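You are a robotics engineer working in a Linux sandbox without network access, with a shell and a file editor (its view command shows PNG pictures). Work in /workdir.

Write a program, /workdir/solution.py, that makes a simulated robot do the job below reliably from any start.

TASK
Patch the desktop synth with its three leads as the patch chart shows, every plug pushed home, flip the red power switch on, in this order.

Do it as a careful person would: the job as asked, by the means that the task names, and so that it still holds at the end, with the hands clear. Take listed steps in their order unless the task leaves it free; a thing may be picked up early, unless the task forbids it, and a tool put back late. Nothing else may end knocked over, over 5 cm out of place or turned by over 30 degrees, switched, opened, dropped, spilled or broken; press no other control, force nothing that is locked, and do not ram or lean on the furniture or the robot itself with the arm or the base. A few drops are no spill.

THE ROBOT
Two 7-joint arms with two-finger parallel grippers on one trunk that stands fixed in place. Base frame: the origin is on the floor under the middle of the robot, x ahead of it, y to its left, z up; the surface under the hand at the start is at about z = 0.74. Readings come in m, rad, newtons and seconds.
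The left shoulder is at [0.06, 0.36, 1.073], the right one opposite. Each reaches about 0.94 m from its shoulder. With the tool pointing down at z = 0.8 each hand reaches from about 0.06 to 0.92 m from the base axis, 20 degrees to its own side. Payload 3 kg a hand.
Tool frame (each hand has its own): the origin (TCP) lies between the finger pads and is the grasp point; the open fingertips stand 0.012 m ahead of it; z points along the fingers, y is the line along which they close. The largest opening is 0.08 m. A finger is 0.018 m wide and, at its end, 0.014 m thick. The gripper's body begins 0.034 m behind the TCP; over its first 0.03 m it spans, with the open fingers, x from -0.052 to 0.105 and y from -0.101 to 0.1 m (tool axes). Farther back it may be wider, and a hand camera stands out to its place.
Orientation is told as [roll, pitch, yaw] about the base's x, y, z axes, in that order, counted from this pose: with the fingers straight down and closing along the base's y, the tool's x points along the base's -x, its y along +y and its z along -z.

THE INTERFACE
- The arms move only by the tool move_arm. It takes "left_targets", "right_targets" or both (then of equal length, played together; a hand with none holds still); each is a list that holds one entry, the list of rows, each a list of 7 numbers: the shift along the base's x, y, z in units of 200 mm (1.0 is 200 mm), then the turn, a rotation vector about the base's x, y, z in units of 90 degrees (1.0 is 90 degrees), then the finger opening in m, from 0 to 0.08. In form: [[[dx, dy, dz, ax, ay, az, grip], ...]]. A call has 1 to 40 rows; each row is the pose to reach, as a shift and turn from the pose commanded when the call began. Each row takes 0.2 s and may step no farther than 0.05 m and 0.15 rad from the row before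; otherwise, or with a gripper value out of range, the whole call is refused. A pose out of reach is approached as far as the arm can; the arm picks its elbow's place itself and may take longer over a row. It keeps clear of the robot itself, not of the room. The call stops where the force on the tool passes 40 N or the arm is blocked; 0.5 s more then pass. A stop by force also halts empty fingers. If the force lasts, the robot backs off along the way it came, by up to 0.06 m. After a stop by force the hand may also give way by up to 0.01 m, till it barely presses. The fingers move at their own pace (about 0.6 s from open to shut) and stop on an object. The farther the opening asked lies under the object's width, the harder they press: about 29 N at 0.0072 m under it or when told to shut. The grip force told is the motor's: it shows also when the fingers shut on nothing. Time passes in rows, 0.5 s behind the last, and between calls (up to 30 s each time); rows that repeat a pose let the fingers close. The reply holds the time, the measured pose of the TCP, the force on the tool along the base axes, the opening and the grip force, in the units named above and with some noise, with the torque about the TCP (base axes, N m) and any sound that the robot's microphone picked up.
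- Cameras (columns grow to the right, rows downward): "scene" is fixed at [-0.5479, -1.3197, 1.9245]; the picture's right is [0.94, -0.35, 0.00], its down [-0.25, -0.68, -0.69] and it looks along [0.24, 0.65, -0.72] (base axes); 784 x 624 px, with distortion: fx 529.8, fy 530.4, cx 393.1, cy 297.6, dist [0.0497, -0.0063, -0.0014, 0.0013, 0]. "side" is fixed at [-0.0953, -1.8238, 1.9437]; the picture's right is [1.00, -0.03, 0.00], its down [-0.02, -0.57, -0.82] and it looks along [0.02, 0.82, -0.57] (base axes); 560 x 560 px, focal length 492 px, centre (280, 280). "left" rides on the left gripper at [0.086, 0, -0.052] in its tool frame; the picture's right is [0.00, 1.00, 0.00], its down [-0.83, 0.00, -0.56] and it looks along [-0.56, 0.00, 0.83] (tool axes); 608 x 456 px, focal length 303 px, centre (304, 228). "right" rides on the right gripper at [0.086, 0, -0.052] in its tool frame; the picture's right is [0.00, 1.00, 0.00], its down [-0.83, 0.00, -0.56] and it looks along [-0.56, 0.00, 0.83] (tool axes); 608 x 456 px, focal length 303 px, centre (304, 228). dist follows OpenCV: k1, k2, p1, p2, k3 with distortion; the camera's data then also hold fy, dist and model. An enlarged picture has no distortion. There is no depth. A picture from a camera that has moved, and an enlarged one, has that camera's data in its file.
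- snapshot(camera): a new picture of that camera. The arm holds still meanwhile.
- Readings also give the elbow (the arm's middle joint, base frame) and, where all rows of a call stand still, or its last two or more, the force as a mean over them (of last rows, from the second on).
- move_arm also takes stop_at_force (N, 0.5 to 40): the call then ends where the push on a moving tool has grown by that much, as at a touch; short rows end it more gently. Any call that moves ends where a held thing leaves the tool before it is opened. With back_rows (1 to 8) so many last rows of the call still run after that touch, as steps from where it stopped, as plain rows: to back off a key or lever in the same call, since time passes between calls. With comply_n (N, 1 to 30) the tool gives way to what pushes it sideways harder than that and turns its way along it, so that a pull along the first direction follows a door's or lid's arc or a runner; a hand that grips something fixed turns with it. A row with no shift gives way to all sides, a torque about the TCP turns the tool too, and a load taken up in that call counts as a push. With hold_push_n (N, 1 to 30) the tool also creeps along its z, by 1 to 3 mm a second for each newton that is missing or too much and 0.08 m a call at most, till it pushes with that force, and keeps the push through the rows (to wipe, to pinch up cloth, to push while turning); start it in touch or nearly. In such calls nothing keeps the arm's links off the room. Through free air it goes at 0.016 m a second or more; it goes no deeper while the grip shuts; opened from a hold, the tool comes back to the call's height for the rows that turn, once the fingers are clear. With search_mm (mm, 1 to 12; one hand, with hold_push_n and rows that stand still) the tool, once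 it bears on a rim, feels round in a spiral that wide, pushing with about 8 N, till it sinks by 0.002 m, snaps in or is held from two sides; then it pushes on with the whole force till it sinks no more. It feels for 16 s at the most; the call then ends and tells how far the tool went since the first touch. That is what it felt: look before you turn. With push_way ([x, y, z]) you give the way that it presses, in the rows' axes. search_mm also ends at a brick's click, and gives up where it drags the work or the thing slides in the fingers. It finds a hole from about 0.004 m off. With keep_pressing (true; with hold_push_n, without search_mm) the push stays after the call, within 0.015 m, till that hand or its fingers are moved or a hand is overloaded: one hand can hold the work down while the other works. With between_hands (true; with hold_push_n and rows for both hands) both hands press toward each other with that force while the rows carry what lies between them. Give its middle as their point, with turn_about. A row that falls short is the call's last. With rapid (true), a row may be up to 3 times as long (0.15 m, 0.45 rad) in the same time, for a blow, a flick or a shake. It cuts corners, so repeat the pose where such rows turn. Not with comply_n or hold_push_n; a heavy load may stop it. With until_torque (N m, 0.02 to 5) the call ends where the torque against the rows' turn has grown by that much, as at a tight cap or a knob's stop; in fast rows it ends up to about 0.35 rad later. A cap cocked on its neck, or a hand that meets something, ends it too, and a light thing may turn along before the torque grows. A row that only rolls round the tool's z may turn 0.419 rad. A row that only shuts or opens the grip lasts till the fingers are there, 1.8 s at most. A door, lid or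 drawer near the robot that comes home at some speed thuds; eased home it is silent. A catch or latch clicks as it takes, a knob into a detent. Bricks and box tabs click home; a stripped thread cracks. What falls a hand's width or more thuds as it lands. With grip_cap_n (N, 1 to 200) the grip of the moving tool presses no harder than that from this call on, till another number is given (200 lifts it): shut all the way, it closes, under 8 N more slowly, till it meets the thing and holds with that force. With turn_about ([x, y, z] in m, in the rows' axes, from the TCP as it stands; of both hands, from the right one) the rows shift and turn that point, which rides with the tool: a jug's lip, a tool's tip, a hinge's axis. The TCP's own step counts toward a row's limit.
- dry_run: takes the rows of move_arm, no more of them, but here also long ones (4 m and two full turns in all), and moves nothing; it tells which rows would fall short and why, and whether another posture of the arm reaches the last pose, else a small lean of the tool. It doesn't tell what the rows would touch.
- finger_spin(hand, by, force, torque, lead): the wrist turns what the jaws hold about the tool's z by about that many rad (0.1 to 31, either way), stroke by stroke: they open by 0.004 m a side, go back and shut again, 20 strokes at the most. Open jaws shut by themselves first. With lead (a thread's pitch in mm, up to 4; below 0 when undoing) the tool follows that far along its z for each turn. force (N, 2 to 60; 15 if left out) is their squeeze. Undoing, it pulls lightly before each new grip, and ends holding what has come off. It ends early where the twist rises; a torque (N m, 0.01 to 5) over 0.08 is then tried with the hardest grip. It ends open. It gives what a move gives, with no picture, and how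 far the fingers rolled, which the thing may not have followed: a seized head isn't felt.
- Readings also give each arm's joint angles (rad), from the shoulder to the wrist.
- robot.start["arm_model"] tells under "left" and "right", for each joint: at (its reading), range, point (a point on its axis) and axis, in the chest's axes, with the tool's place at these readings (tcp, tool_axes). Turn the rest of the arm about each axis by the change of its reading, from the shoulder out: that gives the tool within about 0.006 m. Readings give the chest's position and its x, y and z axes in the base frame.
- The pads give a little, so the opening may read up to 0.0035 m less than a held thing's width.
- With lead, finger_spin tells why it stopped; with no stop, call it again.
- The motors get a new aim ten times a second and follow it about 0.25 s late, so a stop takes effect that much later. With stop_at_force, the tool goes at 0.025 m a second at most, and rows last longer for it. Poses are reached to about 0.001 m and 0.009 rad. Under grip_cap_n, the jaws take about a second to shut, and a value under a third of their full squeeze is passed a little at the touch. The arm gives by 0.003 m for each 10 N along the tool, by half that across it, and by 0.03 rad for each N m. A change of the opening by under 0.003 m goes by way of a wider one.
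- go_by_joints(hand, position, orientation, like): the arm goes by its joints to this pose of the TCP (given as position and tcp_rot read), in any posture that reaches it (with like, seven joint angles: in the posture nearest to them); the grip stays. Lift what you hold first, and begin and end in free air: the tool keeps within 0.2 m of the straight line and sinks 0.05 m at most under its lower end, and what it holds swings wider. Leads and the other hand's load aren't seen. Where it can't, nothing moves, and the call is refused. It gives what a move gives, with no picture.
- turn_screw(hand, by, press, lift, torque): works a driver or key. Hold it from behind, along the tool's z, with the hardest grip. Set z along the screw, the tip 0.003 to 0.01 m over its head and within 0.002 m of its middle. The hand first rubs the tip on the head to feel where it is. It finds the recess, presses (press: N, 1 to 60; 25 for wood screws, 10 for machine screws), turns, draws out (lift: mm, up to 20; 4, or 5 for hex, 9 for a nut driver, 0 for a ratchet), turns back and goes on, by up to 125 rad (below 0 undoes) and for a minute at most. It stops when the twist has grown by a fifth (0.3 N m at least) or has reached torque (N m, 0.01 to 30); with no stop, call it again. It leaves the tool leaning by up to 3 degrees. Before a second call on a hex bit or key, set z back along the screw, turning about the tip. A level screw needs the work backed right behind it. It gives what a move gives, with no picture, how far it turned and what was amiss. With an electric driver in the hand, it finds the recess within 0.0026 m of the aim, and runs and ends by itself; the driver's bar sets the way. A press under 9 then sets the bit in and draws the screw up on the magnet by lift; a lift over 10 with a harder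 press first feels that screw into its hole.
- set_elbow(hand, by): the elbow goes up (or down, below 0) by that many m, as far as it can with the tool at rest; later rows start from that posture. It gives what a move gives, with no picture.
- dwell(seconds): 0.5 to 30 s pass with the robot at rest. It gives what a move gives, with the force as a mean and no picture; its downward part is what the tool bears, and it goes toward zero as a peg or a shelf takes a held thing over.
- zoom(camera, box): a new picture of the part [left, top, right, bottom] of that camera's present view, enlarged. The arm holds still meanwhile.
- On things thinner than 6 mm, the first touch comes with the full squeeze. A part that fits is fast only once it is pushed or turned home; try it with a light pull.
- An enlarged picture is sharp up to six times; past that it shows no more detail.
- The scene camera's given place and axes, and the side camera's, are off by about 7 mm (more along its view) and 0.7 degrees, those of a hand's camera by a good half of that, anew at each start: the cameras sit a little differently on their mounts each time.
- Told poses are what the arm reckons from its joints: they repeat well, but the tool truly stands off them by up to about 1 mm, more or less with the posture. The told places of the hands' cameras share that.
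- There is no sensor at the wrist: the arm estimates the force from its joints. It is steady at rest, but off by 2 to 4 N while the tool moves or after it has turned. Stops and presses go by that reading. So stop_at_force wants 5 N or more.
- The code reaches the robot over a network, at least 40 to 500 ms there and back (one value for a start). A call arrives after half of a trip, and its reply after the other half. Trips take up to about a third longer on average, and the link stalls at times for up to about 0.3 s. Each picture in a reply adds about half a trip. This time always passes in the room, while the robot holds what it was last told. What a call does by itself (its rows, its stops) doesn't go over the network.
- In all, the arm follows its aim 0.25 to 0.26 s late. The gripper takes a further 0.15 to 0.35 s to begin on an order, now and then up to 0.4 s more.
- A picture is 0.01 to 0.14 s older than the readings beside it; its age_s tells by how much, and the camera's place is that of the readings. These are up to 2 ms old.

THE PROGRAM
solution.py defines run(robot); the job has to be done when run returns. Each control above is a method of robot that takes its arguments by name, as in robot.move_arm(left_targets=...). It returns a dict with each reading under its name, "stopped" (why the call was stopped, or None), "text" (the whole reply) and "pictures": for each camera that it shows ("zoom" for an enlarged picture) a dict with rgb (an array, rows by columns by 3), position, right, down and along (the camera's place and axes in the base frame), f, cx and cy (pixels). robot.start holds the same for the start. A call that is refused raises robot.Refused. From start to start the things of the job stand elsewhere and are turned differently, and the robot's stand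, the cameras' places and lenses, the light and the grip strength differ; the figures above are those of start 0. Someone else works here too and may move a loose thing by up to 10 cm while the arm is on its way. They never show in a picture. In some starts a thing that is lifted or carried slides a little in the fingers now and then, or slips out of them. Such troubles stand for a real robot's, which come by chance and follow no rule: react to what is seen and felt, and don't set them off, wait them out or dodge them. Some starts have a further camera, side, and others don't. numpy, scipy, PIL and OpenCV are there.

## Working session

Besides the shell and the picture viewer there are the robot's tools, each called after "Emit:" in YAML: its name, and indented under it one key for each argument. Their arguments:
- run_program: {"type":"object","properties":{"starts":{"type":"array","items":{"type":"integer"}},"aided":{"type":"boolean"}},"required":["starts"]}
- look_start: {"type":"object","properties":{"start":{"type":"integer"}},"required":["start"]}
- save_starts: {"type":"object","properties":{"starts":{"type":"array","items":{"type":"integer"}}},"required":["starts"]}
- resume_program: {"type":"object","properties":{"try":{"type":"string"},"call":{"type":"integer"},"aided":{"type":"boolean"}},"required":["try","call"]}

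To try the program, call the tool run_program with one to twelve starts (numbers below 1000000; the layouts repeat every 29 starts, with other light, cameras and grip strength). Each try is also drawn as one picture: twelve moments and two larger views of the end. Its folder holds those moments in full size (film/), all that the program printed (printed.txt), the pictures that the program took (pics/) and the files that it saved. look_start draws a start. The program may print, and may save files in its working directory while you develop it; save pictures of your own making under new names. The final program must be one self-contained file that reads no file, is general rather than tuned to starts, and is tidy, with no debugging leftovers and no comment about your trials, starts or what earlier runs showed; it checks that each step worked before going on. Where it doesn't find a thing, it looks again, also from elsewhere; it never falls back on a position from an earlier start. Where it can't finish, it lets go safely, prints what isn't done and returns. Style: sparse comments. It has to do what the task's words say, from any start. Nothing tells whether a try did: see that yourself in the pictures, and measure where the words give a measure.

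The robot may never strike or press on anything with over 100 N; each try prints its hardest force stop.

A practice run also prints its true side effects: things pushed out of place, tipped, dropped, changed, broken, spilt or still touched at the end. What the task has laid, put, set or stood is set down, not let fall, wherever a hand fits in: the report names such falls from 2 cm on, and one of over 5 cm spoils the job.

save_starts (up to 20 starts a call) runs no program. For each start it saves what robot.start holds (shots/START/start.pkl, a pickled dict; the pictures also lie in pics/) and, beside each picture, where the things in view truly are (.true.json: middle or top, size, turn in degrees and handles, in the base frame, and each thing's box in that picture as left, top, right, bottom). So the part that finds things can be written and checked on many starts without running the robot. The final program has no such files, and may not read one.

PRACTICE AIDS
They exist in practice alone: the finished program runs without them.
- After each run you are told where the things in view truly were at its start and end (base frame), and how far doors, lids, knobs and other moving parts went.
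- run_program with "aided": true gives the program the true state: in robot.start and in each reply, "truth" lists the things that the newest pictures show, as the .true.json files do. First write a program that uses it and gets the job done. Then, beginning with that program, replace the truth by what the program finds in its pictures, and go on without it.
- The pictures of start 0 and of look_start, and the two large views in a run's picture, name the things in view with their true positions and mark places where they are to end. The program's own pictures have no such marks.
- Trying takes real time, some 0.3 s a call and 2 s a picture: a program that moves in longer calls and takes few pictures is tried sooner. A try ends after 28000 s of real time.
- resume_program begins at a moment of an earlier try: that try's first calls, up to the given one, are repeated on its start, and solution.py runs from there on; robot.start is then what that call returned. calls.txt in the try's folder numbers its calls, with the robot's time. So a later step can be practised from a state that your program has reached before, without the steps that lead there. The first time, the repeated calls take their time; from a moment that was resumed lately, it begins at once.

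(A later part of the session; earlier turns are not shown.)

```bash
cd /workdir && ls && ls dev runs && wc -l dev/*.py && cat dev/rig.py
```

```text
__pycache__
dev
jl.sh
ll.sh
mk.sh
mont.py
pics
runs
sh.py
shots
solution.py
start0
tr.py
v
dev:
act.py
base0.py
e1.py
e2.py
e3.py
e4.py
e5.py
hook.py
k1.py
k2.py
lib.py
m1.py
m2.py
m3.py
rig.py
room.py
see.py
see_v1.py
t1.py
t2.py
t3.py
t4.py
t5.py
t6.py
t7.py

runs:
002_start0
003_start0
004_start0
005_start13
005_start14
005_start2
005_start3
005_start9
006_start0
006_start11
007_start0
007_start13
007_start9
   603 dev/act.py
    52 dev/base0.py
    22 dev/e1.py
    28 dev/e2.py
    16 dev/e3.py
    24 dev/e4.py
    61 dev/e5.py
    65 dev/hook.py
    31 dev/k1.py
    32 dev/k2.py
    20 dev/lib.py
    28 dev/m1.py
    48 dev/m2.py
    23 dev/m3.py
   204 dev/rig.py
    86 dev/room.py
   504 dev/see.py
   459 dev/see_v1.py
    25 dev/t1.py
    34 dev/t2.py
    23 dev/t3.py
    13 dev/t4.py
    15 dev/t5.py
    12 dev/t6.py
    18 dev/t7.py
  2446 total


TOOL_DOWN = np.diag([-1.0, 1.0, -1.0])
SHOULDER, WRIST = np.array([0.06, 0.36, 1.073]), np.array([0, 0, -0.207])
OTHER = {"left": "right", "right": "left"}
CAMERA = Pose([0.087, 0, -0.052], np.array([[0, 1, 0], [-0.827, 0, -0.562], [-0.562, 0, 0.827]]).T)


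def hand_pose(position, yaw=0.0, lean=0.0, roll=0.0):
    """The fingers point down and `lean` toward `yaw`; the camera trails behind them."""
    return Pose(position, Rotation.from_euler("ZXY", [yaw, roll, -lean]).as_matrix() @ TOOL_DOWN)


def rotation_between(start, end):
    return Rotation.from_matrix(end.R @ start.R.T).as_rotvec()


def gap(start, end):
    return np.linalg.norm(end.p - start.p), np.linalg.norm(rotation_between(start, end))


def between(start, end, share):
    return Pose(start.p + (end.p - start.p) * share, turn(rotation_between(start, end) * share) @ start.R)


def yaw_of(pose):
    return heading(np.cross(pose.R[:, 1], UP))


def arm_span(hand, pose):
    return pose.to_base(WRIST) - SHOULDER * [1, SIDE[hand], 1]


def stretch(hand, pose):
    """The share of the arm's comfortable reach that a pose takes."""
    x, y, z = arm_span(hand, pose)
    return np.hypot(np.hypot(x, y) - 0.088, z) / 0.705


def twist(hand, pose):
    """The share of the wrist's comfortable turn that a pose takes."""
    outward = SIDE[hand] * (yaw_of(pose) - heading(arm_span(hand, pose)))
    return max(outward / np.radians(100), abs(yaw_of(pose)) / np.radians(165))


def reaches(hand, pose):
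    return stretch(hand, pose) < 1 and twist(hand, pose) < 1


def within_reach(hand, pose):
    while stretch(hand, pose) > 0.99 and pose.p[0] > 0.3:
        pose = pose.shifted([-0.005, 0, 0])
    return pose


class Chain:
    """An arm's kinematics, to foresee the postures that a path leads it through."""

    def __init__(self, model, chest):
        self.rest, self.range = np.array(model["at"]), np.array(model["range"])
        self.points, self.axes = np.add(model["point"], chest), [unit(np.array(axis)) for axis in model["axis"]]
        self.tool = Pose(np.add(model["tcp"], chest), np.transpose(model["tool_axes"]))

    def state(self, joints):
        """The tool's pose and the Jacobian."""
        link, points, axes = Pose(np.zeros(3), np.eye(3)), [], []
        for point, axis, rotation in zip(self.points, self.axes, turn(self.axes * (joints - self.rest)[:, None])):
            points.append(link.to_base(point))
            axes.append(link.R @ axis)
            link = Pose(link.to_base(point - rotation @ point), link.R @ rotation)
        tool = Pose(link.to_base(self.tool.p), link.R @ self.tool.R)
        return tool, np.hstack([np.cross(axes, tool.p - points), axes]).T

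    def toward(self, joints, target):
        tool, jacobian = self.state(joints)
        error = np.r_[target.p - tool.p, rotation_between(tool, target)]
        return joints + jacobian.T @ np.linalg.solve(jacobian @ jacobian.T + 1e-5 * np.eye(6), error)

    def margins(self, joints):
        return np.minimum(joints - self.range[:, 0], self.range[:, 1] - joints)

    def strain(self, joints, path):
        """How near a path takes the arm to its joints' ends, a flipped wrist or a low elbow; over 2 is bad."""
        strains = []
        for target in path:
            joints = self.toward(joints, target)
            strains.append(10 * np.maximum(0, 0.22 - self.margins(joints)).sum() + 0.5 * abs(joints[2])
                           + 0.3 * abs(joints[4]) + max(0, abs(joints[4]) - 1.0))
        return (max(strains) + np.mean(strains)) / 2

    def swing(self, joints, way):
        """The postures that follow as the elbow swings one way while the tool stays."""
        tool, postures = self.state(joints)[0], []
        drift = way * np.array([1, 0, -1, 0, 0.5, 0, 0])
        for _ in range(24):
            idle = np.linalg.svd(self.state(joints)[1])[2][-1]
            drift = idle * np.sign(idle @ drift)
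            margin = self.margins(joints).min()
            joints = self.toward(self.toward(joints + 0.15 * drift, tool), tool)
            if self.margins(joints).min() < min(0.1, margin):
                break
            postures.append(joints)
        return postures[1::2]


class Arms:
    """Moves the hands to poses in the base frame and takes their pictures."""

    def __init__(self, robot):
        self.robot = robot
        self.reply = robot.start
        self.aim = {hand: self.pose(hand) for hand in SIDE}
        self.grip = {hand: min(0.08, self.width(hand)) for hand in SIDE}
        self.mount = {hand: np.zeros(6) for hand in SIDE}
        self.chain = {hand: Chain(robot.start["arm_model"][hand], robot.start["chest position"]) for hand in SIDE}
        self.heard = ""

    def pose(self, hand):
        axes = Rotation.from_euler("xyz", self.reply[hand + "_tcp_rot"]).as_matrix() @ TOOL_DOWN
        return Pose(self.reply[hand + "_position"], axes)

    def width(self, hand):
        return self.reply[hand + "_width"]

    def prepare(self, hand, waypoints, gain=0.15):
        """In free air, swing the elbow to where it suits the path ahead."""
        chain, joints = self.chain[hand], np.array(self.reply[hand + "_joint angles"])
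        path = [row[hand] for row in self.rows({hand: waypoints}, 0.03, 0.1)]
        best, least = [], chain.strain(joints, path) - gain
        for postures in (chain.swing(joints, way) for way in (1, -1) if least > 0.25):
            for count, posture in enumerate(postures, 1):
                strain = chain.strain(posture, path)
                if strain < least:
                    best, least = postures[:count], strain
        pose = self.aim[hand]
        for posture in best[::-3][::-1]:
            self.go_by_joints(hand, pose, posture)

    def go_by_joints(self, hand, pose, posture):
        orientation = Rotation.from_matrix(pose.R @ TOOL_DOWN).as_euler("xyz")
        try:
            self.reply = self.robot.go_by_joints(hand=hand, position=pose.p.tolist(), orientation=orientation.tolist(),
                                                 like=posture.tolist())
        except self.robot.Refused:
            return
        self.take_bearings([hand])

    def rows(self, paths, step, angle):
        rows, starts = [], {hand: self.aim[hand] for hand in paths}
        for waypoints in zip(*paths.values()):
            ends = dict(zip(paths, waypoints))
            gaps = np.array([gap(starts[hand], ends[hand]) for hand in paths]) / [step, angle]
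            count = int(np.ceil(gaps.max() - 1e-6))
            rows += [{hand: between(starts[hand], ends[hand], k / count) for hand in paths} for k in range(1, count + 1)]
            starts = ends
        return rows or [starts]

    def move_together(self, paths, step=0.04, angle=0.14, settle=0, **options):
        """Follow each hand's waypoints; tells whether the hands got there."""
        rows = self.rows(paths, step, angle)
        rows += rows[-1:] * settle
        for first in range(0, len(rows), 40):
            batch = rows[first:first + 40]
            targets = {hand + "_targets": [[self.command(hand, row[hand]) for row in batch]] for hand in paths}
            self.aim.update(batch[-1])
            self.reply = self.robot.move_arm(**targets, **options)
            self.heard += "".join(line for line in self.reply["text"].splitlines() if line.startswith("heard"))
            if self.reply["stopped"] or any(self.is_short(hand) for hand in paths):
                self.take_bearings(paths)
                return False
        if settle > 1:
            self.take_bearings(paths)
        return True

    def command(self, hand, pose):
        start = self.aim[hand]
        return np.r_[(pose.p - start.p) / 0.2, rotation_between(start, pose) / (np.pi / 2), self.grip[hand]].tolist()

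    def is_short(self, hand):
        distance, angle = gap(self.pose(hand), self.aim[hand])
        return distance > 0.012 or angle > 0.08

    def take_bearings(self, hands):
        self.aim.update({hand: self.pose(hand) for hand in hands})

    def move(self, hand, *waypoints, grip=None, **options):
        if grip is not None:
            self.grip[hand] = grip
        return self.move_together({hand: waypoints}, **options)

    def set_grip(self, hand, opening):
        self.move(hand, self.aim[hand], grip=opening)

    def look(self, hand):
        return View(self.robot.snapshot(camera=hand)["pictures"][hand], hand, self.mount[hand])

    def look_closely(self, hand, point, half_width):
        local = CAMERA.to_local(self.pose(hand).to_local(point))
        lens = self.robot.start["pictures"][hand]
        size = np.array(lens["rgb"].shape[1::-1])
        half = size / size[0] * np.clip(lens["f"] * half_width / local[2], size[0] / 12, size[0] / 2.2)
        centre = np.clip(size / 2 + lens["f"] * local[:2] / local[2], half, size - half)
        box = np.r_[centre - half, centre + half].round().astype(int).tolist()
        return View(self.robot.zoom(camera=hand, box=box)["pictures"]["zoom"], hand, self.mount[hand])
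```

```bash
cd /workdir && cat dev/act.py
```

```text
LEAN = np.radians(30)
GRIP_BACK = 0.011
TRAVEL_HEIGHT, HANG_HEIGHT = 0.22, 0.38
OVERVIEWS = ((0.56, 0.22), (0.47, 0.16), (0.62, 0.3))
GENTLY = {"step": 0.005, "angle": 0.06, "stop_at_force": 13}
CREEP = {"step": 0.0015, "stop_at_force": 8}


class Setback(Exception):
    """A step didn't work."""


class Grasp:
    """A way to take a plug or a stretch of cable off the bench."""

    def __init__(self, hand, rod, skew, lean, slack):
        self.hand, self.rod, self.skew, self.lean = hand, rod, skew, lean
        self.is_plug = isinstance(rod, Plug)
        thickness = 2 * BARREL_RADIUS if self.is_plug else CABLE
        self.opening = thickness / abs(np.cos(skew)) + 0.021 * abs(np.tan(skew)) + slack
        self.pose = self.pose_at(rod.at(-GRIP_BACK * self.is_plug), heading(rod.axis) + skew)
        self.cost = (abs(np.sin(skew)) * 3 + (0.015 - slack) * 40 + 0.1 * (hand == "left")
                     + 2 * max(0, twist(hand, self.pose) - 0.7) + 10 * max(0, stretch(hand, self.pose) - 0.95))

    def pose_at(self, spot, yaw):
        fingertips = 0.012 * np.cos(self.lean) + 0.0095 * abs(np.sin(self.lean)) + (0.0007 if self.is_plug else -0.0003)
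        return hand_pose([*spot[:2], BENCH + fingertips], yaw, self.lean)


class Lead:
    """What a view shows of a lead: its loose plugs and its cable."""

    def __init__(self, view, colour, seated, relief):
        self.view, self.colour = view, colour
        self.plugs = [plug for plug in find_plugs(view, colour, seated) if relief.is_open(plug.centre)][:2 - len(seated)]
        self.cable = [rod for rod in find_cable(view, colour) if relief.is_open(rod.centre)
                      and all(np.linalg.norm(rod.centre - plug.centre) > 0.035 for plug in self.plugs)]

    def side_of(self, plug):
        """1 if the rest of the lead lies to this plug's left, else -1."""
        rest = [rod.centre for rod in (self.plugs if len(self.plugs) > 1 else self.cable)] or [plug.centre]
        return 1 if (np.mean(rest, axis=0) - plug.centre) @ np.cross(UP, plug.axis) > 0 else -1


class Job:
    def __init__(self, robot):
        self.arms = Arms(robot)
        self.synth = self.chart = self.relief = self.views = None
        self.plugged = {}
        self.gaps = {}
        self.snapped = set()
        self.held = None
        self.misses = []
        self.viewpoint = 0
        self.powered = False

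    def work(self):
        self.attempt(self.study_chart)
        for hand in SIDE:
            self.attempt(self.calibrate, hand)
        for _ in range(4):
            for jack, colour in self.patches():
                if jack not in self.plugged:
                    self.attempt(self.patch, jack, colour, tries=8)
                if not self.is_home(jack):
                    self.attempt(self.press_home, jack)
            self.attempt(self.check_plugs)
            if all(self.is_home(jack) for jack, _ in self.patches()):
                self.attempt(self.switch_on)
                return

    def attempt(self, step, *arguments, tries=4):
        self.misses = []
        for self.viewpoint in range(tries):
            try:
                return step(*arguments)
            except Setback:
                self.put_down()
                if self.viewpoint == tries - 1:
                    raise

    def patches(self):
        """Jacks and their colours. The lower row goes first, as the gripper needs the room above it."""
        order = ["LFO OUT", "AMP OUT", "OSC OUT", "FILTER OUT", "FILTER CUTOFF", "AMP IN", "FILTER IN", "LFO RATE", "OSC PITCH"]
        return [(jack, colour) for jack in order for colour in COLOURS if jack in self.chart[colour]]

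    def undone(self):
        if self.chart is None:
            return ["all three leads", "the power switch"]
        plugs = [f"the {colour} plug in {jack}" for jack, colour in self.patches() if not self.is_home(jack)]
        return plugs + ["the power switch"] * (not self.powered)

    # Getting about

    def facing(self, place, yaw=0.0, lean=LEAN):
        return hand_pose(self.synth.to_base(place), heading(self.synth.R[:, 0]) + yaw, lean)

    def above(self, pose, height=TRAVEL_HEIGHT):
        return pose.shifted(UP * max(0, BENCH + height - pose.p[2]))

    def fly(self, hand, pose, grip, then=(), settle=0):
        """Take one hand to a pose in free air, ready for the waypoints to follow, and the other out of its way."""
        arms, idle = self.arms, OTHER[hand]
        path = [self.above(arms.aim[hand]), pose]
        aside = [self.above(arms.aim[idle]), hand_pose([0.42, 0.55 * SIDE[idle], BENCH + 0.36])]
        arms.prepare(hand, [*path, *then])
        arms.grip[hand] = grip
        if not arms.move_together({hand: path, idle: aside}, settle=settle):
            raise Setback("the way is blocked")

    def lower(self, hand, pose, settle=0):
        if not self.arms.move(hand, pose, settle=settle, **GENTLY):
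            raise Setback("the hand met something")

    def lookout(self, hand):
        x, y = OVERVIEWS[self.viewpoint % len(OVERVIEWS)]
        if len(self.plugged) >= len(COLOURS):
            x = np.clip(x + self.synth.p[0] - 0.77, 0.36, 0.62)
        return hand_pose([x, y * SIDE[hand], BENCH + 0.38], lean=-0.175)

    def clear_hands(self):
        arms = self.arms
        low = {hand: [self.above(pose)] for hand, pose in arms.aim.items() if pose.p[2] < BENCH + TRAVEL_HEIGHT - 0.01}
        if low:
            arms.move_together(low, step=0.025)
        arms.grip = dict.fromkeys(SIDE, 0.08)
        for hand in SIDE:
            arms.prepare(hand, [self.lookout(hand)], gain=0.8)
        if not arms.move_together({hand: [self.lookout(hand)] for hand in SIDE}, settle=2):
            for hand in sorted(SIDE, key=lambda hand: arms.aim[hand].p[1] * SIDE[hand]):
                arms.go_by_joints(hand, self.lookout(hand), arms.chain[hand].rest)

    # Looking

    def survey(self):
        self.clear_hands()
        self.views = [self.arms.look(hand) for hand in SIDE]
        self.locate_synth(self.views)
        self.relief = Relief(self.views, self.synth, self.plugged)

    def locate_synth(self, views):
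        rough = find_synth(views)
        if rough is None:
            raise Setback("the synth isn't in sight")
        self.synth = max((track_synth(view, rough, 0.015, self.plugged) for view in views), key=lambda fit: fit[1])[0]

    def follow_synth(self, view, reach):
        """Update the synth's pose if the view confirms it."""
        synth, count = track_synth(view, self.synth, reach, self.plugged)
        if count:
            self.synth = track_synth(view, synth, 0.003, self.plugged)[0]
        return count > 0

    def study_chart(self):
        self.survey()
        hand = list(SIDE)[self.viewpoint % 2]
        place = [-0.05 - 0.03 * self.viewpoint, 0, 0.36]
        self.fly(hand, within_reach(hand, self.facing(place, lean=np.radians(25))), 0.08, settle=2)
        self.chart = read_chart(self.arms.look(hand), self.synth)
        if self.chart is None:
            raise Setback("the chart can't be read")

    def calibrate(self, hand):
        if self.viewpoint:
            self.survey()
        side, back = SIDE[hand], 0.01 * self.viewpoint
        views = []
        for place, yaw, lean in (([-0.05, 0, 0.17], 0, 0), ([-0.07, 0.09 * side, 0.17], -0.6 * side, 0.4)):
            self.fly(hand, within_reach(hand, self.facing(np.subtract(place, [back, 0, 0]), yaw, lean)), 0.08, settle=3)
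            views.append(self.arms.look(hand))
        if not sees_switch(views[-1], self.synth, 0.02):
            raise Setback("the synth has moved")
        low = self.facing([-0.07 - back, 0, 0.09])
        self.arms.move(hand, self.above(low, 0.17))
        self.lower(hand, low, settle=3)
        views.append(self.arms.look(hand))
        fit = calibrate(views, self.synth)
        if fit is None:
            raise Setback("the jacks don't show clearly")
        self.synth, self.arms.mount[hand] = fit

    def anchor(self, colour):
        return next((jack for jack, plug in self.plugged.items() if plug == colour), None)

    def spots_of(self, colour):
        grid = bench_grid(0.002, 0.004)
        spots = np.concatenate([grid[view.sample(view.mask(colour), grid) > 0.5] for view in self.views])
        return spots[self.relief.is_open(spots)]

    def inspect(self, colour):
        spots = self.spots_of(colour)[::3]
        if len(spots) < 10:
            raise Setback(f"the {colour} lead isn't in sight")
        near = np.linalg.norm(spots[:, None] - spots, axis=2) < 0.2
        spots = spots[near[near.sum(1).argmax()]]
        middle = np.percentile(spots, [3, 97], axis=0).mean(0)
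        seated = [seated_plug(self.synth, jack) for jack, plug in self.plugged.items() if plug == colour]
        leads = []
        for hand in sorted(SIDE, key=lambda hand: -SIDE[hand] * middle[1]):
            leads.append(Lead(self.arms.look_closely(hand, middle, 0.2), colour, seated, self.relief))
            if len(leads[-1].plugs) + len(seated) == 2:
                break
        return max(leads, key=lambda lead: len(lead.plugs))

    def check_plugs(self):
        """Measure from above which plugs are home; a doubtful one is looked at by both hands."""
        readings = {jack: [] for jack in self.plugged}
        for hand in sorted(SIDE, key=lambda hand: -SIDE[hand] * self.synth.p[1]):
            self.survey()
            self.fly(hand, within_reach(hand, self.facing([-0.07, 0.03 * SIDE[hand], 0.2], lean=-0.1)), 0.08, settle=3)
            view = self.arms.look_closely(hand, self.synth.to_base([-0.02, 0, 0.055]), 0.18)
            self.follow_synth(view, 0.006)
            for jack, colour in self.plugged.items():
                readings[jack].append(standing_out(view, self.synth, jack, colour))
                self.gaps[jack] = min(readings[jack])
            if all(map(self.is_home, self.plugged)):
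                break
        self.plugged = {jack: colour for jack, colour in self.plugged.items() if self.gaps[jack] < PIN}

    def is_home(self, jack):
        return jack in self.plugged and self.gaps[jack] < (0.0015 if jack in self.snapped else 0.0007)

    # Picking up

    def patch(self, jack, colour):
        for moves in range(5):
            self.survey()
            lead = self.inspect(colour)
            plugs = self.wanted_plugs(lead, jack) if moves + self.viewpoint < 3 else lead.plugs
            grasp = self.best_grasp(self.plug_grasps(plugs, jack), lead)
            if grasp is None:
                self.fetch(lead, plugs, jack)
                continue
            legs = self.route(grasp, jack, lead)
            home = self.facing(JACKS[jack] + [-0.025, 0, 0.008], lean=grasp.lean)
            self.pick(grasp, lead, [pose for waypoints, _ in legs for pose in waypoints] + [home])
            if self.arms.width(grasp.hand) > 2 * BARREL_RADIUS + 0.0012:
                raise Setback("the plug sits askew in the fingers")
            for waypoints, options in legs:
                self.haul(*waypoints, **options)
            self.insert(grasp, jack, colour)
            return
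        raise Setback(f"the {colour} plug can't be got at")

    def roomy_side(self, jack):
        """The side of a jack where a lead's free end is least in the way."""
        offsets = [JACKS[other][1] - JACKS[jack][1] for other, _ in self.patches() if other in OUTPUTS and other != jack]
        return -np.sign(min(offsets, key=abs))

    def wanted_plugs(self, lead, jack):
        return [plug for plug in lead.plugs if lead.side_of(plug) == self.roomy_side(jack)] or lead.plugs

    def holders(self, jack):
        return [hand for hand in SIDE if reaches(hand, self.facing(JACKS[jack] + [-0.015, 0, 0], lean=0.45))]

    def plug_grasps(self, plugs, jack, skews=(0, 10, -10, 20, -20, 30, -30), slacks=(0.015, 0.007)):
        leans = [LEAN] if jack in OUTPUTS else [LEAN, np.radians(18)]
        for hand, plug, skew, lean, slack in itertools.product(self.holders(jack), plugs, skews, leans, slacks):
            grasp = Grasp(hand, plug, np.radians(skew), lean, slack)
            grasp.cost += LEAN - lean
            yield grasp

    def any_grasps(self, lead, plugs):
        """Grasps that will do to drag a lead."""
        cable = lead.cable
        if self.anchor(lead.colour):
            tails = [plug.at(-0.055) for plug in lead.plugs]
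            cable = [rod for rod in cable if all(np.linalg.norm(rod.centre - tail) < 0.02 for tail in tails)
                     and self.synth.to_local(rod.centre)[0] < (0 if tails else -0.1)]
        for rod in lead.plugs + cable:
            remoteness = min((np.linalg.norm(rod.centre - plug.centre) for plug in plugs), default=0)
            skews = (0, 15, -15, 30, -30) if isinstance(rod, Plug) else (0, 25, -25, 50, -50)
            for hand, skew, flip, lean in itertools.product(SIDE, skews, (0, 180), (0, LEAN)):
                grasp = Grasp(hand, rod, np.radians(skew + flip), lean, 0.015)
                grasp.cost += 5 * remoteness + 0.5 * lean + 0.3 * (not grasp.is_plug)
                yield grasp

    def best_grasp(self, grasps, lead):
        best, best_cost, reliefs = None, np.inf, {}
        for grasp in sorted(grasps, key=lambda grasp: grasp.cost):
            if grasp.cost > best_cost:
                break
            if not reaches(grasp.hand, grasp.pose):
                continue
            others = tuple(plug for plug in lead.plugs if plug is not grasp.rod)
            if others not in reliefs:
                reliefs[others] = self.relief.with_plugs(others)
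            solid, cables = reliefs[others].clearance(grasp.pose, grasp.opening)
            repeats = sum(miss.hand == grasp.hand and np.dot(gap(miss.pose, grasp.pose), [1, 0.1]) < 0.015
                          for miss in self.misses)
            cost = grasp.cost + 50 * max(0, -cables) + repeats
            if solid > -0.001 and cost < best_cost:
                best, best_cost = grasp, cost
        return best

    def pick(self, grasp, lead, then):
        arms, hand = self.arms, grasp.hand
        self.misses.append(grasp)
        self.fly(hand, self.above(grasp.pose, 0.19), grasp.opening, [grasp.pose, *then])
        self.lower(hand, grasp.pose.shifted(UP * 0.075), settle=2)
        pose = self.aim_again(grasp, lead, arms.look_closely(hand, grasp.rod.centre, 0.09))
        if arms.move(hand, pose.shifted(UP * 0.04), pose.shifted(UP * 0.004), **GENTLY):
            arms.move(hand, pose, **CREEP)
        if arms.pose(hand).p[2] > pose.p[2] + 0.005:
            self.let_go(hand)
            raise Setback("the hand met something")
        arms.set_grip(hand, 0.0)
        if grasp.is_plug and arms.width(hand) > 2 * BARREL_RADIUS + 0.0005:
            arms.set_grip(hand, arms.width(hand) + 0.006)
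            arms.set_grip(hand, 0.0)
        self.held = grasp, lead.colour
        self.check_hold()

    def aim_again(self, grasp, lead, view):
        """The grasp's pose corrected by a last look from close by."""
        rod = grasp.rod
< truncated lines 319-330 >
... seen.centre)[2] for eye, seen in ((lead.view, rod), (view, new))]
        rise = np.clip((new.centre - rod.centre) @ (far - near) / ((far - near) @ (far - near) + 0.05), 0, 0.02)
        spot = new.centre + near * rise - GRIP_BACK * rod.axis
        return grasp.pose_at(spot, yaw_of(grasp.pose)).shifted(UP * max(0, rise - 0.005))

    def check_hold(self):
        grasp, colour = self.held
        if self.arms.width(grasp.hand) < (0.009 if grasp.is_plug else 0.001):
            self.let_go(grasp.hand)
            raise Setback(f"the {colour} lead isn't in the fingers")

    def haul(self, *waypoints, **options):
        arrived = self.arms.move(self.held[0].hand, *waypoints, **{"step": 0.02, "angle": 0.1, **options})
        self.check_hold()
        if not arrived:
            raise Setback("the lead is caught")

    def let_go(self, hand):
        """Open and rise a little; the fingers then part wide, as a springy cable can wedge between them."""
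        self.held = None
        self.arms.set_grip(hand, max(0.028, self.arms.grip[hand]))
        self.arms.move(hand, self.arms.aim[hand].shifted(UP * 0.014), step=0.005)
        self.arms.set_grip(hand, max(0.05, self.arms.grip[hand]))

    def fetch(self, lead, plugs, jack):
        """Drag a lead to where one of these plugs can be taken properly."""
        grasp = self.best_grasp(self.any_grasps(lead, plugs), lead)
        if grasp is None:
            raise Setback(f"the {lead.colour} lead can't be got at")
        goal = self.open_place(grasp, lead, plugs, jack) if plugs and not self.anchor(lead.colour) else None
        goal = goal or self.resting_place(grasp, lead.colour, grasp.pose)
        self.pick(grasp, lead, self.way_to(goal, grasp.pose) + [goal])
        self.put_down(goal)

    def open_place(self, grasp, lead, plugs, jack):
        """The nearest pose of this grasp that leaves the lead with room around it."""
        relief, crowd = self.relief.widened(0.025), self.crowd(lead.colour)
        plug = min(plugs, key=lambda plug: np.linalg.norm(plug.centre - grasp.rod.centre))
        pivot = grasp.pose.p
        points = np.array([rod.centre for rod in lead.plugs + lead.cable] + [plug.tip]) - pivot
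        lag = 0.4 * np.linalg.norm(plug.centre - grasp.rod.centre)
        shifts = np.array([[x, y, 0] for x in np.arange(-0.4, 0.2, 0.02) for y in np.arange(-0.5, 0.5, 0.02)])
        for other in lead.plugs:
            if other is not plug and np.linalg.norm(other.centre - plug.centre) < 0.036:
                shifts = shifts[shifts @ np.cross(plug.axis, UP) * lead.side_of(plug) > 0.035]
        options = []
        for angle in np.radians([0, 20, -20, 40, -40] if grasp.is_plug else [0]):
            moved = pivot + shifts[:, None] + points @ turn(UP * angle).T
            free = ((relief.height(moved) == 0).all(1) & (moved[..., 0].min(1) > 0.33) & (pivot[0] + shifts[:, 0] > 0.4 + lag)
                    & (self.synth.to_local(moved)[..., 0].max(1) < -0.02))
            costs = np.linalg.norm(shifts, axis=1) + 0.06 * abs(angle) + 0.3 * crowd[relief.cells(moved)].mean(1)
            options += [(cost, angle, shift) for cost, shift in zip(costs[free], shifts[free])]
        for _, angle, shift in sorted(options, key=lambda option: option[0]):
            if np.linalg.norm(shift) < 0.03:
                continue
            goal = grasp.pose_at(pivot + shift + lag * unit(shift), yaw_of(grasp.pose) + angle)
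            moved = Plug(pivot + shift + turn(UP * angle) @ (plug.centre - pivot), turn(UP * angle) @ plug.axis)
            if self.is_free(self.relief, grasp.hand, goal) and any(
                    self.is_free(relief, later.hand, later.pose) and stretch(later.hand, later.pose) < 0.96
                    and twist(later.hand, later.pose) < 0.85 for later in self.plug_grasps([moved], jack, [0], [0.015])):
                return goal
        return None

    @staticmethod
    def is_free(relief, hand, pose):
        return reaches(hand, pose) and min(relief.clearance(pose, 0.025)) > -0.001

    def crowd(self, colour):
        """A map of where the other leads lie."""
        marks = np.zeros(self.relief.heights.shape, np.uint8)
        for other in set(COLOURS) - {colour}:
            marks[self.relief.cells(self.spots_of(other))] = 1
        return cv2.dilate(marks, disc(8))

    def resting_place(self, grasp, colour, start):
        """A pose of this grasp on a clear part of the bench before the panel."""
        anchor, crowd = self.anchor(colour), self.crowd(colour)
        here = self.synth.to_local(start.p)[1]
        middle = JACKS[anchor][1] if anchor else np.clip(here, -0.15, 0.15)
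        options = []
        for back, aside in itertools.product((0.12, 0.15, 0.18), (-0.12, -0.09, -0.06, 0.06, 0.09, 0.12)):
            yaw = heading(self.synth.R[:, 0]) + 4 * aside * bool(anchor)
            if not grasp.is_plug or np.cos(grasp.skew) < 0:
                yaw, back = yaw_of(grasp.pose), back + 0.04
            pose = grasp.pose_at(self.synth.to_base([-back, middle + aside, 0]), yaw)
            crowding = crowd[self.relief.cells(Rod(pose.p, direction(yaw)).at(np.linspace(-0.03, 0.06, 10)))].mean()
            cost = abs(middle + aside - here) + back + 0.3 * crowding - 1.2 * abs(aside) * bool(anchor)
            options.append((cost + (not self.is_free(self.relief, grasp.hand, pose)), pose))
        return min(options, key=lambda option: option[0])[1]

    def way_to(self, goal, start):
        """Just above the bench: first back from the synth, then across."""
        start, inward = self.above(start, 0.05), self.synth.R[:, 0]
        return [start, start.shifted(inward * min(0, (goal.p - start.p) @ inward)), self.above(goal, start.p[2] - BENCH)]

    def put_down(self, goal=None):
        if self.held is None:
            return
        arms, hand = self.arms, self.held[0].hand
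        goal = goal or self.resting_place(*self.held, arms.aim[hand])
        arms.move(hand, *self.way_to(goal, arms.aim[hand]), **GENTLY)
        arms.move(hand, arms.aim[hand].shifted(UP * (goal.p[2] + 0.002 - arms.aim[hand].p[2])), **GENTLY)
        self.let_go(hand)

    # Plugging in

    def route(self, grasp, jack, lead):
        """The legs of the way from the bench to the air before a jack, each with its pace."""
        hand, start, goal = grasp.hand, grasp.pose, JACKS[jack][1]
        x, y, _ = self.synth.to_local(start.p)
        inward = self.synth.R[:, 0]
        arrival = [self.facing([-0.1, goal, 0.15])]
        if self.anchor(lead.colour):
            back = start.shifted(inward * np.clip(-0.09 - x, -0.04, 0))
            return [([back.shifted(UP * 0.02), self.above(back, 0.14)], {"step": 0.012}), (arrival, {"settle": 2})]
        lifted = self.above(start, 0.055)
        back = lifted.shifted(inward * min(-0.01, -0.13 - x))
        landing = self.landing(jack, lead.side_of(grasp.rod))
        crossing = any(min(y, landing) < JACKS[other][1] < max(y, landing) for other in self.plugged)
        # Over other leads the free end has to hang clear.
        height = HANG_HEIGHT if crossing else 0.16
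        over = [within_reach(hand, self.facing([-0.14, across, height])) for across in (y, landing)]
        down = [within_reach(hand, self.facing([-0.11, landing, min(height, 0.25)]))]
        return [([lifted, back], GENTLY), (over, {"settle": 3 * crossing}), (down + arrival, {"step": 0.012, "settle": 2})]

    def landing(self, jack, side):
        """From where along the panel to come to a jack, so that the free end stays behind to its side."""
        for offset in (0.06, 0.04, 0.02) if self.plugged else (0.09,):
            place = JACKS[jack][1] + side * offset
            free_end = self.synth.to_base([[x, place + side * 0.09, 0] for x in np.arange(-0.18, -0.03, 0.02)])
            if side == self.roomy_side(jack) and not self.relief.height(free_end).any():
                return place
        return JACKS[jack][1]

    def measure(self, hand, jack, colour, guess):
        """The plug near `guess`, as the other hand's camera sees it from the side."""
        watcher = OTHER[hand]
        theirs, count = track_synth(self.arms.look(watcher), self.synth, 0.006, self.plugged)
        plug, score = fit_held_plug(self.arms.look_closely(watcher, guess.at(0.01), 0.06), colour, guess)
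        disagreement = self.synth.to_base(JACKS[jack]) - theirs.to_base(JACKS[jack])
        if score < 0.9 or np.linalg.norm(disagreement) > 0.004:
            return None
        return Plug(plug.centre + UP * disagreement[2], plug.axis)

    def watch_pose(self, hand, jack):
        """Where the other hand watches a jack from, and how far above the jack it then looks."""
        side = -SIDE[hand]
        for lift in np.arange(0.02, 0.16, 0.01):
            pose = self.facing(JACKS[jack] + [-0.09, 0.19 * side, 0.075 + lift], -side * np.pi / 2)
            if min(self.relief.clearance(pose, 0.08)) > 0.012:
                break
        return within_reach(OTHER[hand], pose), lift

    def confirm_synth(self, hand):
        arms, watcher, before = self.arms, OTHER[hand], self.synth
        view = arms.look(hand)
        if sees_switch(view, self.synth, 0.012) and self.follow_synth(view, 0.012):
            return
        side = SIDE[watcher]
        arms.move(watcher, within_reach(watcher, self.facing([-0.1, 0.36 * side, 0.36], -0.8 * side, 0.1)), grip=0.08, settle=2)
        self.locate_synth([arms.look(watcher)])
        self.relief = Relief(self.views, self.synth, self.plugged)
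        if np.dot(gap(before, self.synth), [1, 0.15]) > 0.012:
            raise Setback("the synth has moved")

    def insert(self, grasp, jack, colour):
        arms, hand, watcher = self.arms, grasp.hand, OTHER[grasp.hand]
        self.confirm_synth(hand)
        watch, lift = self.watch_pose(hand, jack)
        arms.prepare(watcher, [self.above(watch), watch], gain=0.3)
        arms.move(watcher, self.above(watch), grip=0.08)
        for aside in (0, 0.002, -0.002):
            hold = self.facing(JACKS[jack] + [-0.08, 0, 0.009 + lift], lean=grasp.lean)
            arrived = arms.move_together({hand: [hold], watcher: [watch]}, settle=3, **GENTLY)
            self.check_hold()
            if not arrived:
                raise Setback("the hand met something")
            self.follow_synth(arms.look(hand), 0.006)
            pose = arms.pose(hand)
            axis = pose.R @ [-np.cos(grasp.lean), 0, np.sin(grasp.lean)]
            plug = self.measure(hand, jack, colour, Plug(pose.p + GRIP_BACK * axis - 0.007 * UP, axis))
            if plug is None:
                continue
            mouth = self.mouth_pose(pose, plug, jack).shifted(aside * self.synth.R[:, 1])
            if self.enter(hand, jack, mouth):
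                self.plugged[jack] = colour
                self.push(hand, jack, mouth.shifted(PIN * self.synth.R[:, 0]))
                return
        raise Setback(f"the {colour} plug doesn't go into {jack}")

    def mouth_pose(self, pose, plug, jack):
        """The hand's pose that sets the pin's tip squarely at the jack's mouth."""
        inward = self.synth.R[:, 0]
        relief = Relief(self.views, self.synth, set(self.plugged) - {jack})
        for depth, roll in itertools.product((PIN - 0.008, PIN / 2), np.radians([0, 12, -12, 22, -22])):
            axes = turn(inward * roll) @ turn(np.cross(plug.axis, inward)) @ pose.R
            mouth = Pose(self.synth.to_base(JACKS[jack]) - axes @ pose.to_local(plug.tip), axes)
            if relief.clearance(mouth.shifted(depth * inward), 2 * BARREL_RADIUS)[0] > 0:
                return mouth
        raise Setback(f"no room for the hand at {jack}")

    def enter(self, hand, jack, mouth):
        arms, inward = self.arms, self.synth.R[:, 0]
        before = self.synth.to_base(JACKS[jack])
        self.haul(mouth.shifted(-0.008 * inward), settle=3, **GENTLY)
        arms.move(hand, mouth.shifted(-0.006 * inward), mouth.shifted(0.013 * inward), step=0.0015, stop_at_force=8)
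        self.check_hold()
        self.follow_synth(arms.look(OTHER[hand]), 0.015)
        if (arms.pose(hand).p - mouth.p + before - self.synth.to_base(JACKS[jack])) @ inward > 0.007:
            return True
        self.haul(mouth.shifted(-0.012 * inward), step=0.005)
        return False

    def push(self, hand, jack, home):
        """Push a little farther each time, as the arm gives, till the plug snaps in; then leave it."""
        arms, inward = self.arms, self.synth.R[:, 0]
        arms.heard, self.gaps[jack] = "", PIN / 2
        for beyond in (0.0045, 0.007, 0.0095):
            arms.move(hand, home.shifted(beyond * inward), step=0.002, stop_at_force=16, settle=1)
            if "snap" in arms.heard:
                self.snapped.add(jack)
                self.gaps[jack] = 0
                break
        arms.move(hand, arms.pose(hand))
        self.held = None
        arms.set_grip(hand, 0.021)
        start = arms.aim[hand]
        arms.move(hand, start.shifted(0.02 * UP - 0.006 * inward), start.shifted(0.1 * UP - 0.02 * inward), step=0.015)

    def press_home(self, jack):
        """Take hold of a plug that stands out of its jack and push it in."""
        self.check_plugs()
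        if jack not in self.plugged or self.is_home(jack):
            return
        plug, inward = seated_plug(self.synth, jack, self.gaps[jack]), self.synth.R[:, 0]
        mouth = self.mouth_pose(hand_pose(plug.at(-GRIP_BACK) + 0.007 * UP, heading(inward), LEAN), plug, jack)
        hold = mouth.shifted((PIN - self.gaps[jack]) * inward)
        hand = min(SIDE, key=lambda hand: stretch(hand, hold))
        self.clear_hands()
        self.fly(hand, self.above(hold.shifted(-0.02 * inward), 0.17), 0.021, [hold])
        self.lower(hand, hold.shifted(0.025 * UP), settle=2)
        self.lower(hand, hold)
        self.arms.set_grip(hand, 0.0)
        self.push(hand, jack, mouth.shifted(PIN * inward))

    # Switching on

    def switch_on(self):
        arms = self.arms
        top = self.facing(SWITCH + [0.011, 0, 0.045], lean=0.4)
        hand = min(SIDE, key=lambda hand: stretch(hand, top))
        self.clear_hands()
        self.fly(hand, self.above(top), 0.08, [top], settle=3)
        arms.look_closely(hand, self.synth.to_base(SWITCH + [0.015, 0, 0]), 0.06)
        arms.move(hand, top, grip=0.0, settle=3, **GENTLY)
        arms.heard = ""
        arms.move(hand, top.shifted(-0.036 * UP), step=0.0015, stop_at_force=9)
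        arms.look_closely(hand, self.synth.to_base(SWITCH + [0.015, 0, 0]), 0.06)
        arms.move(hand, top, step=0.01)
        arms.move(hand, self.above(top), grip=0.08, settle=3)
        arms.look_closely(hand, self.synth.to_base(SWITCH + [0.015, 0, 0]), 0.06)
        self.powered = bool(arms.heard)


def run(robot):
    job = Job(robot)
    try:
        job.work()
    except (Setback, robot.Refused) as problem:
        print("Stopped:", problem)
        job.put_down()
    job.clear_hands()
    if job.undone():
        print("Not done:", ", ".join(job.undone()))
```

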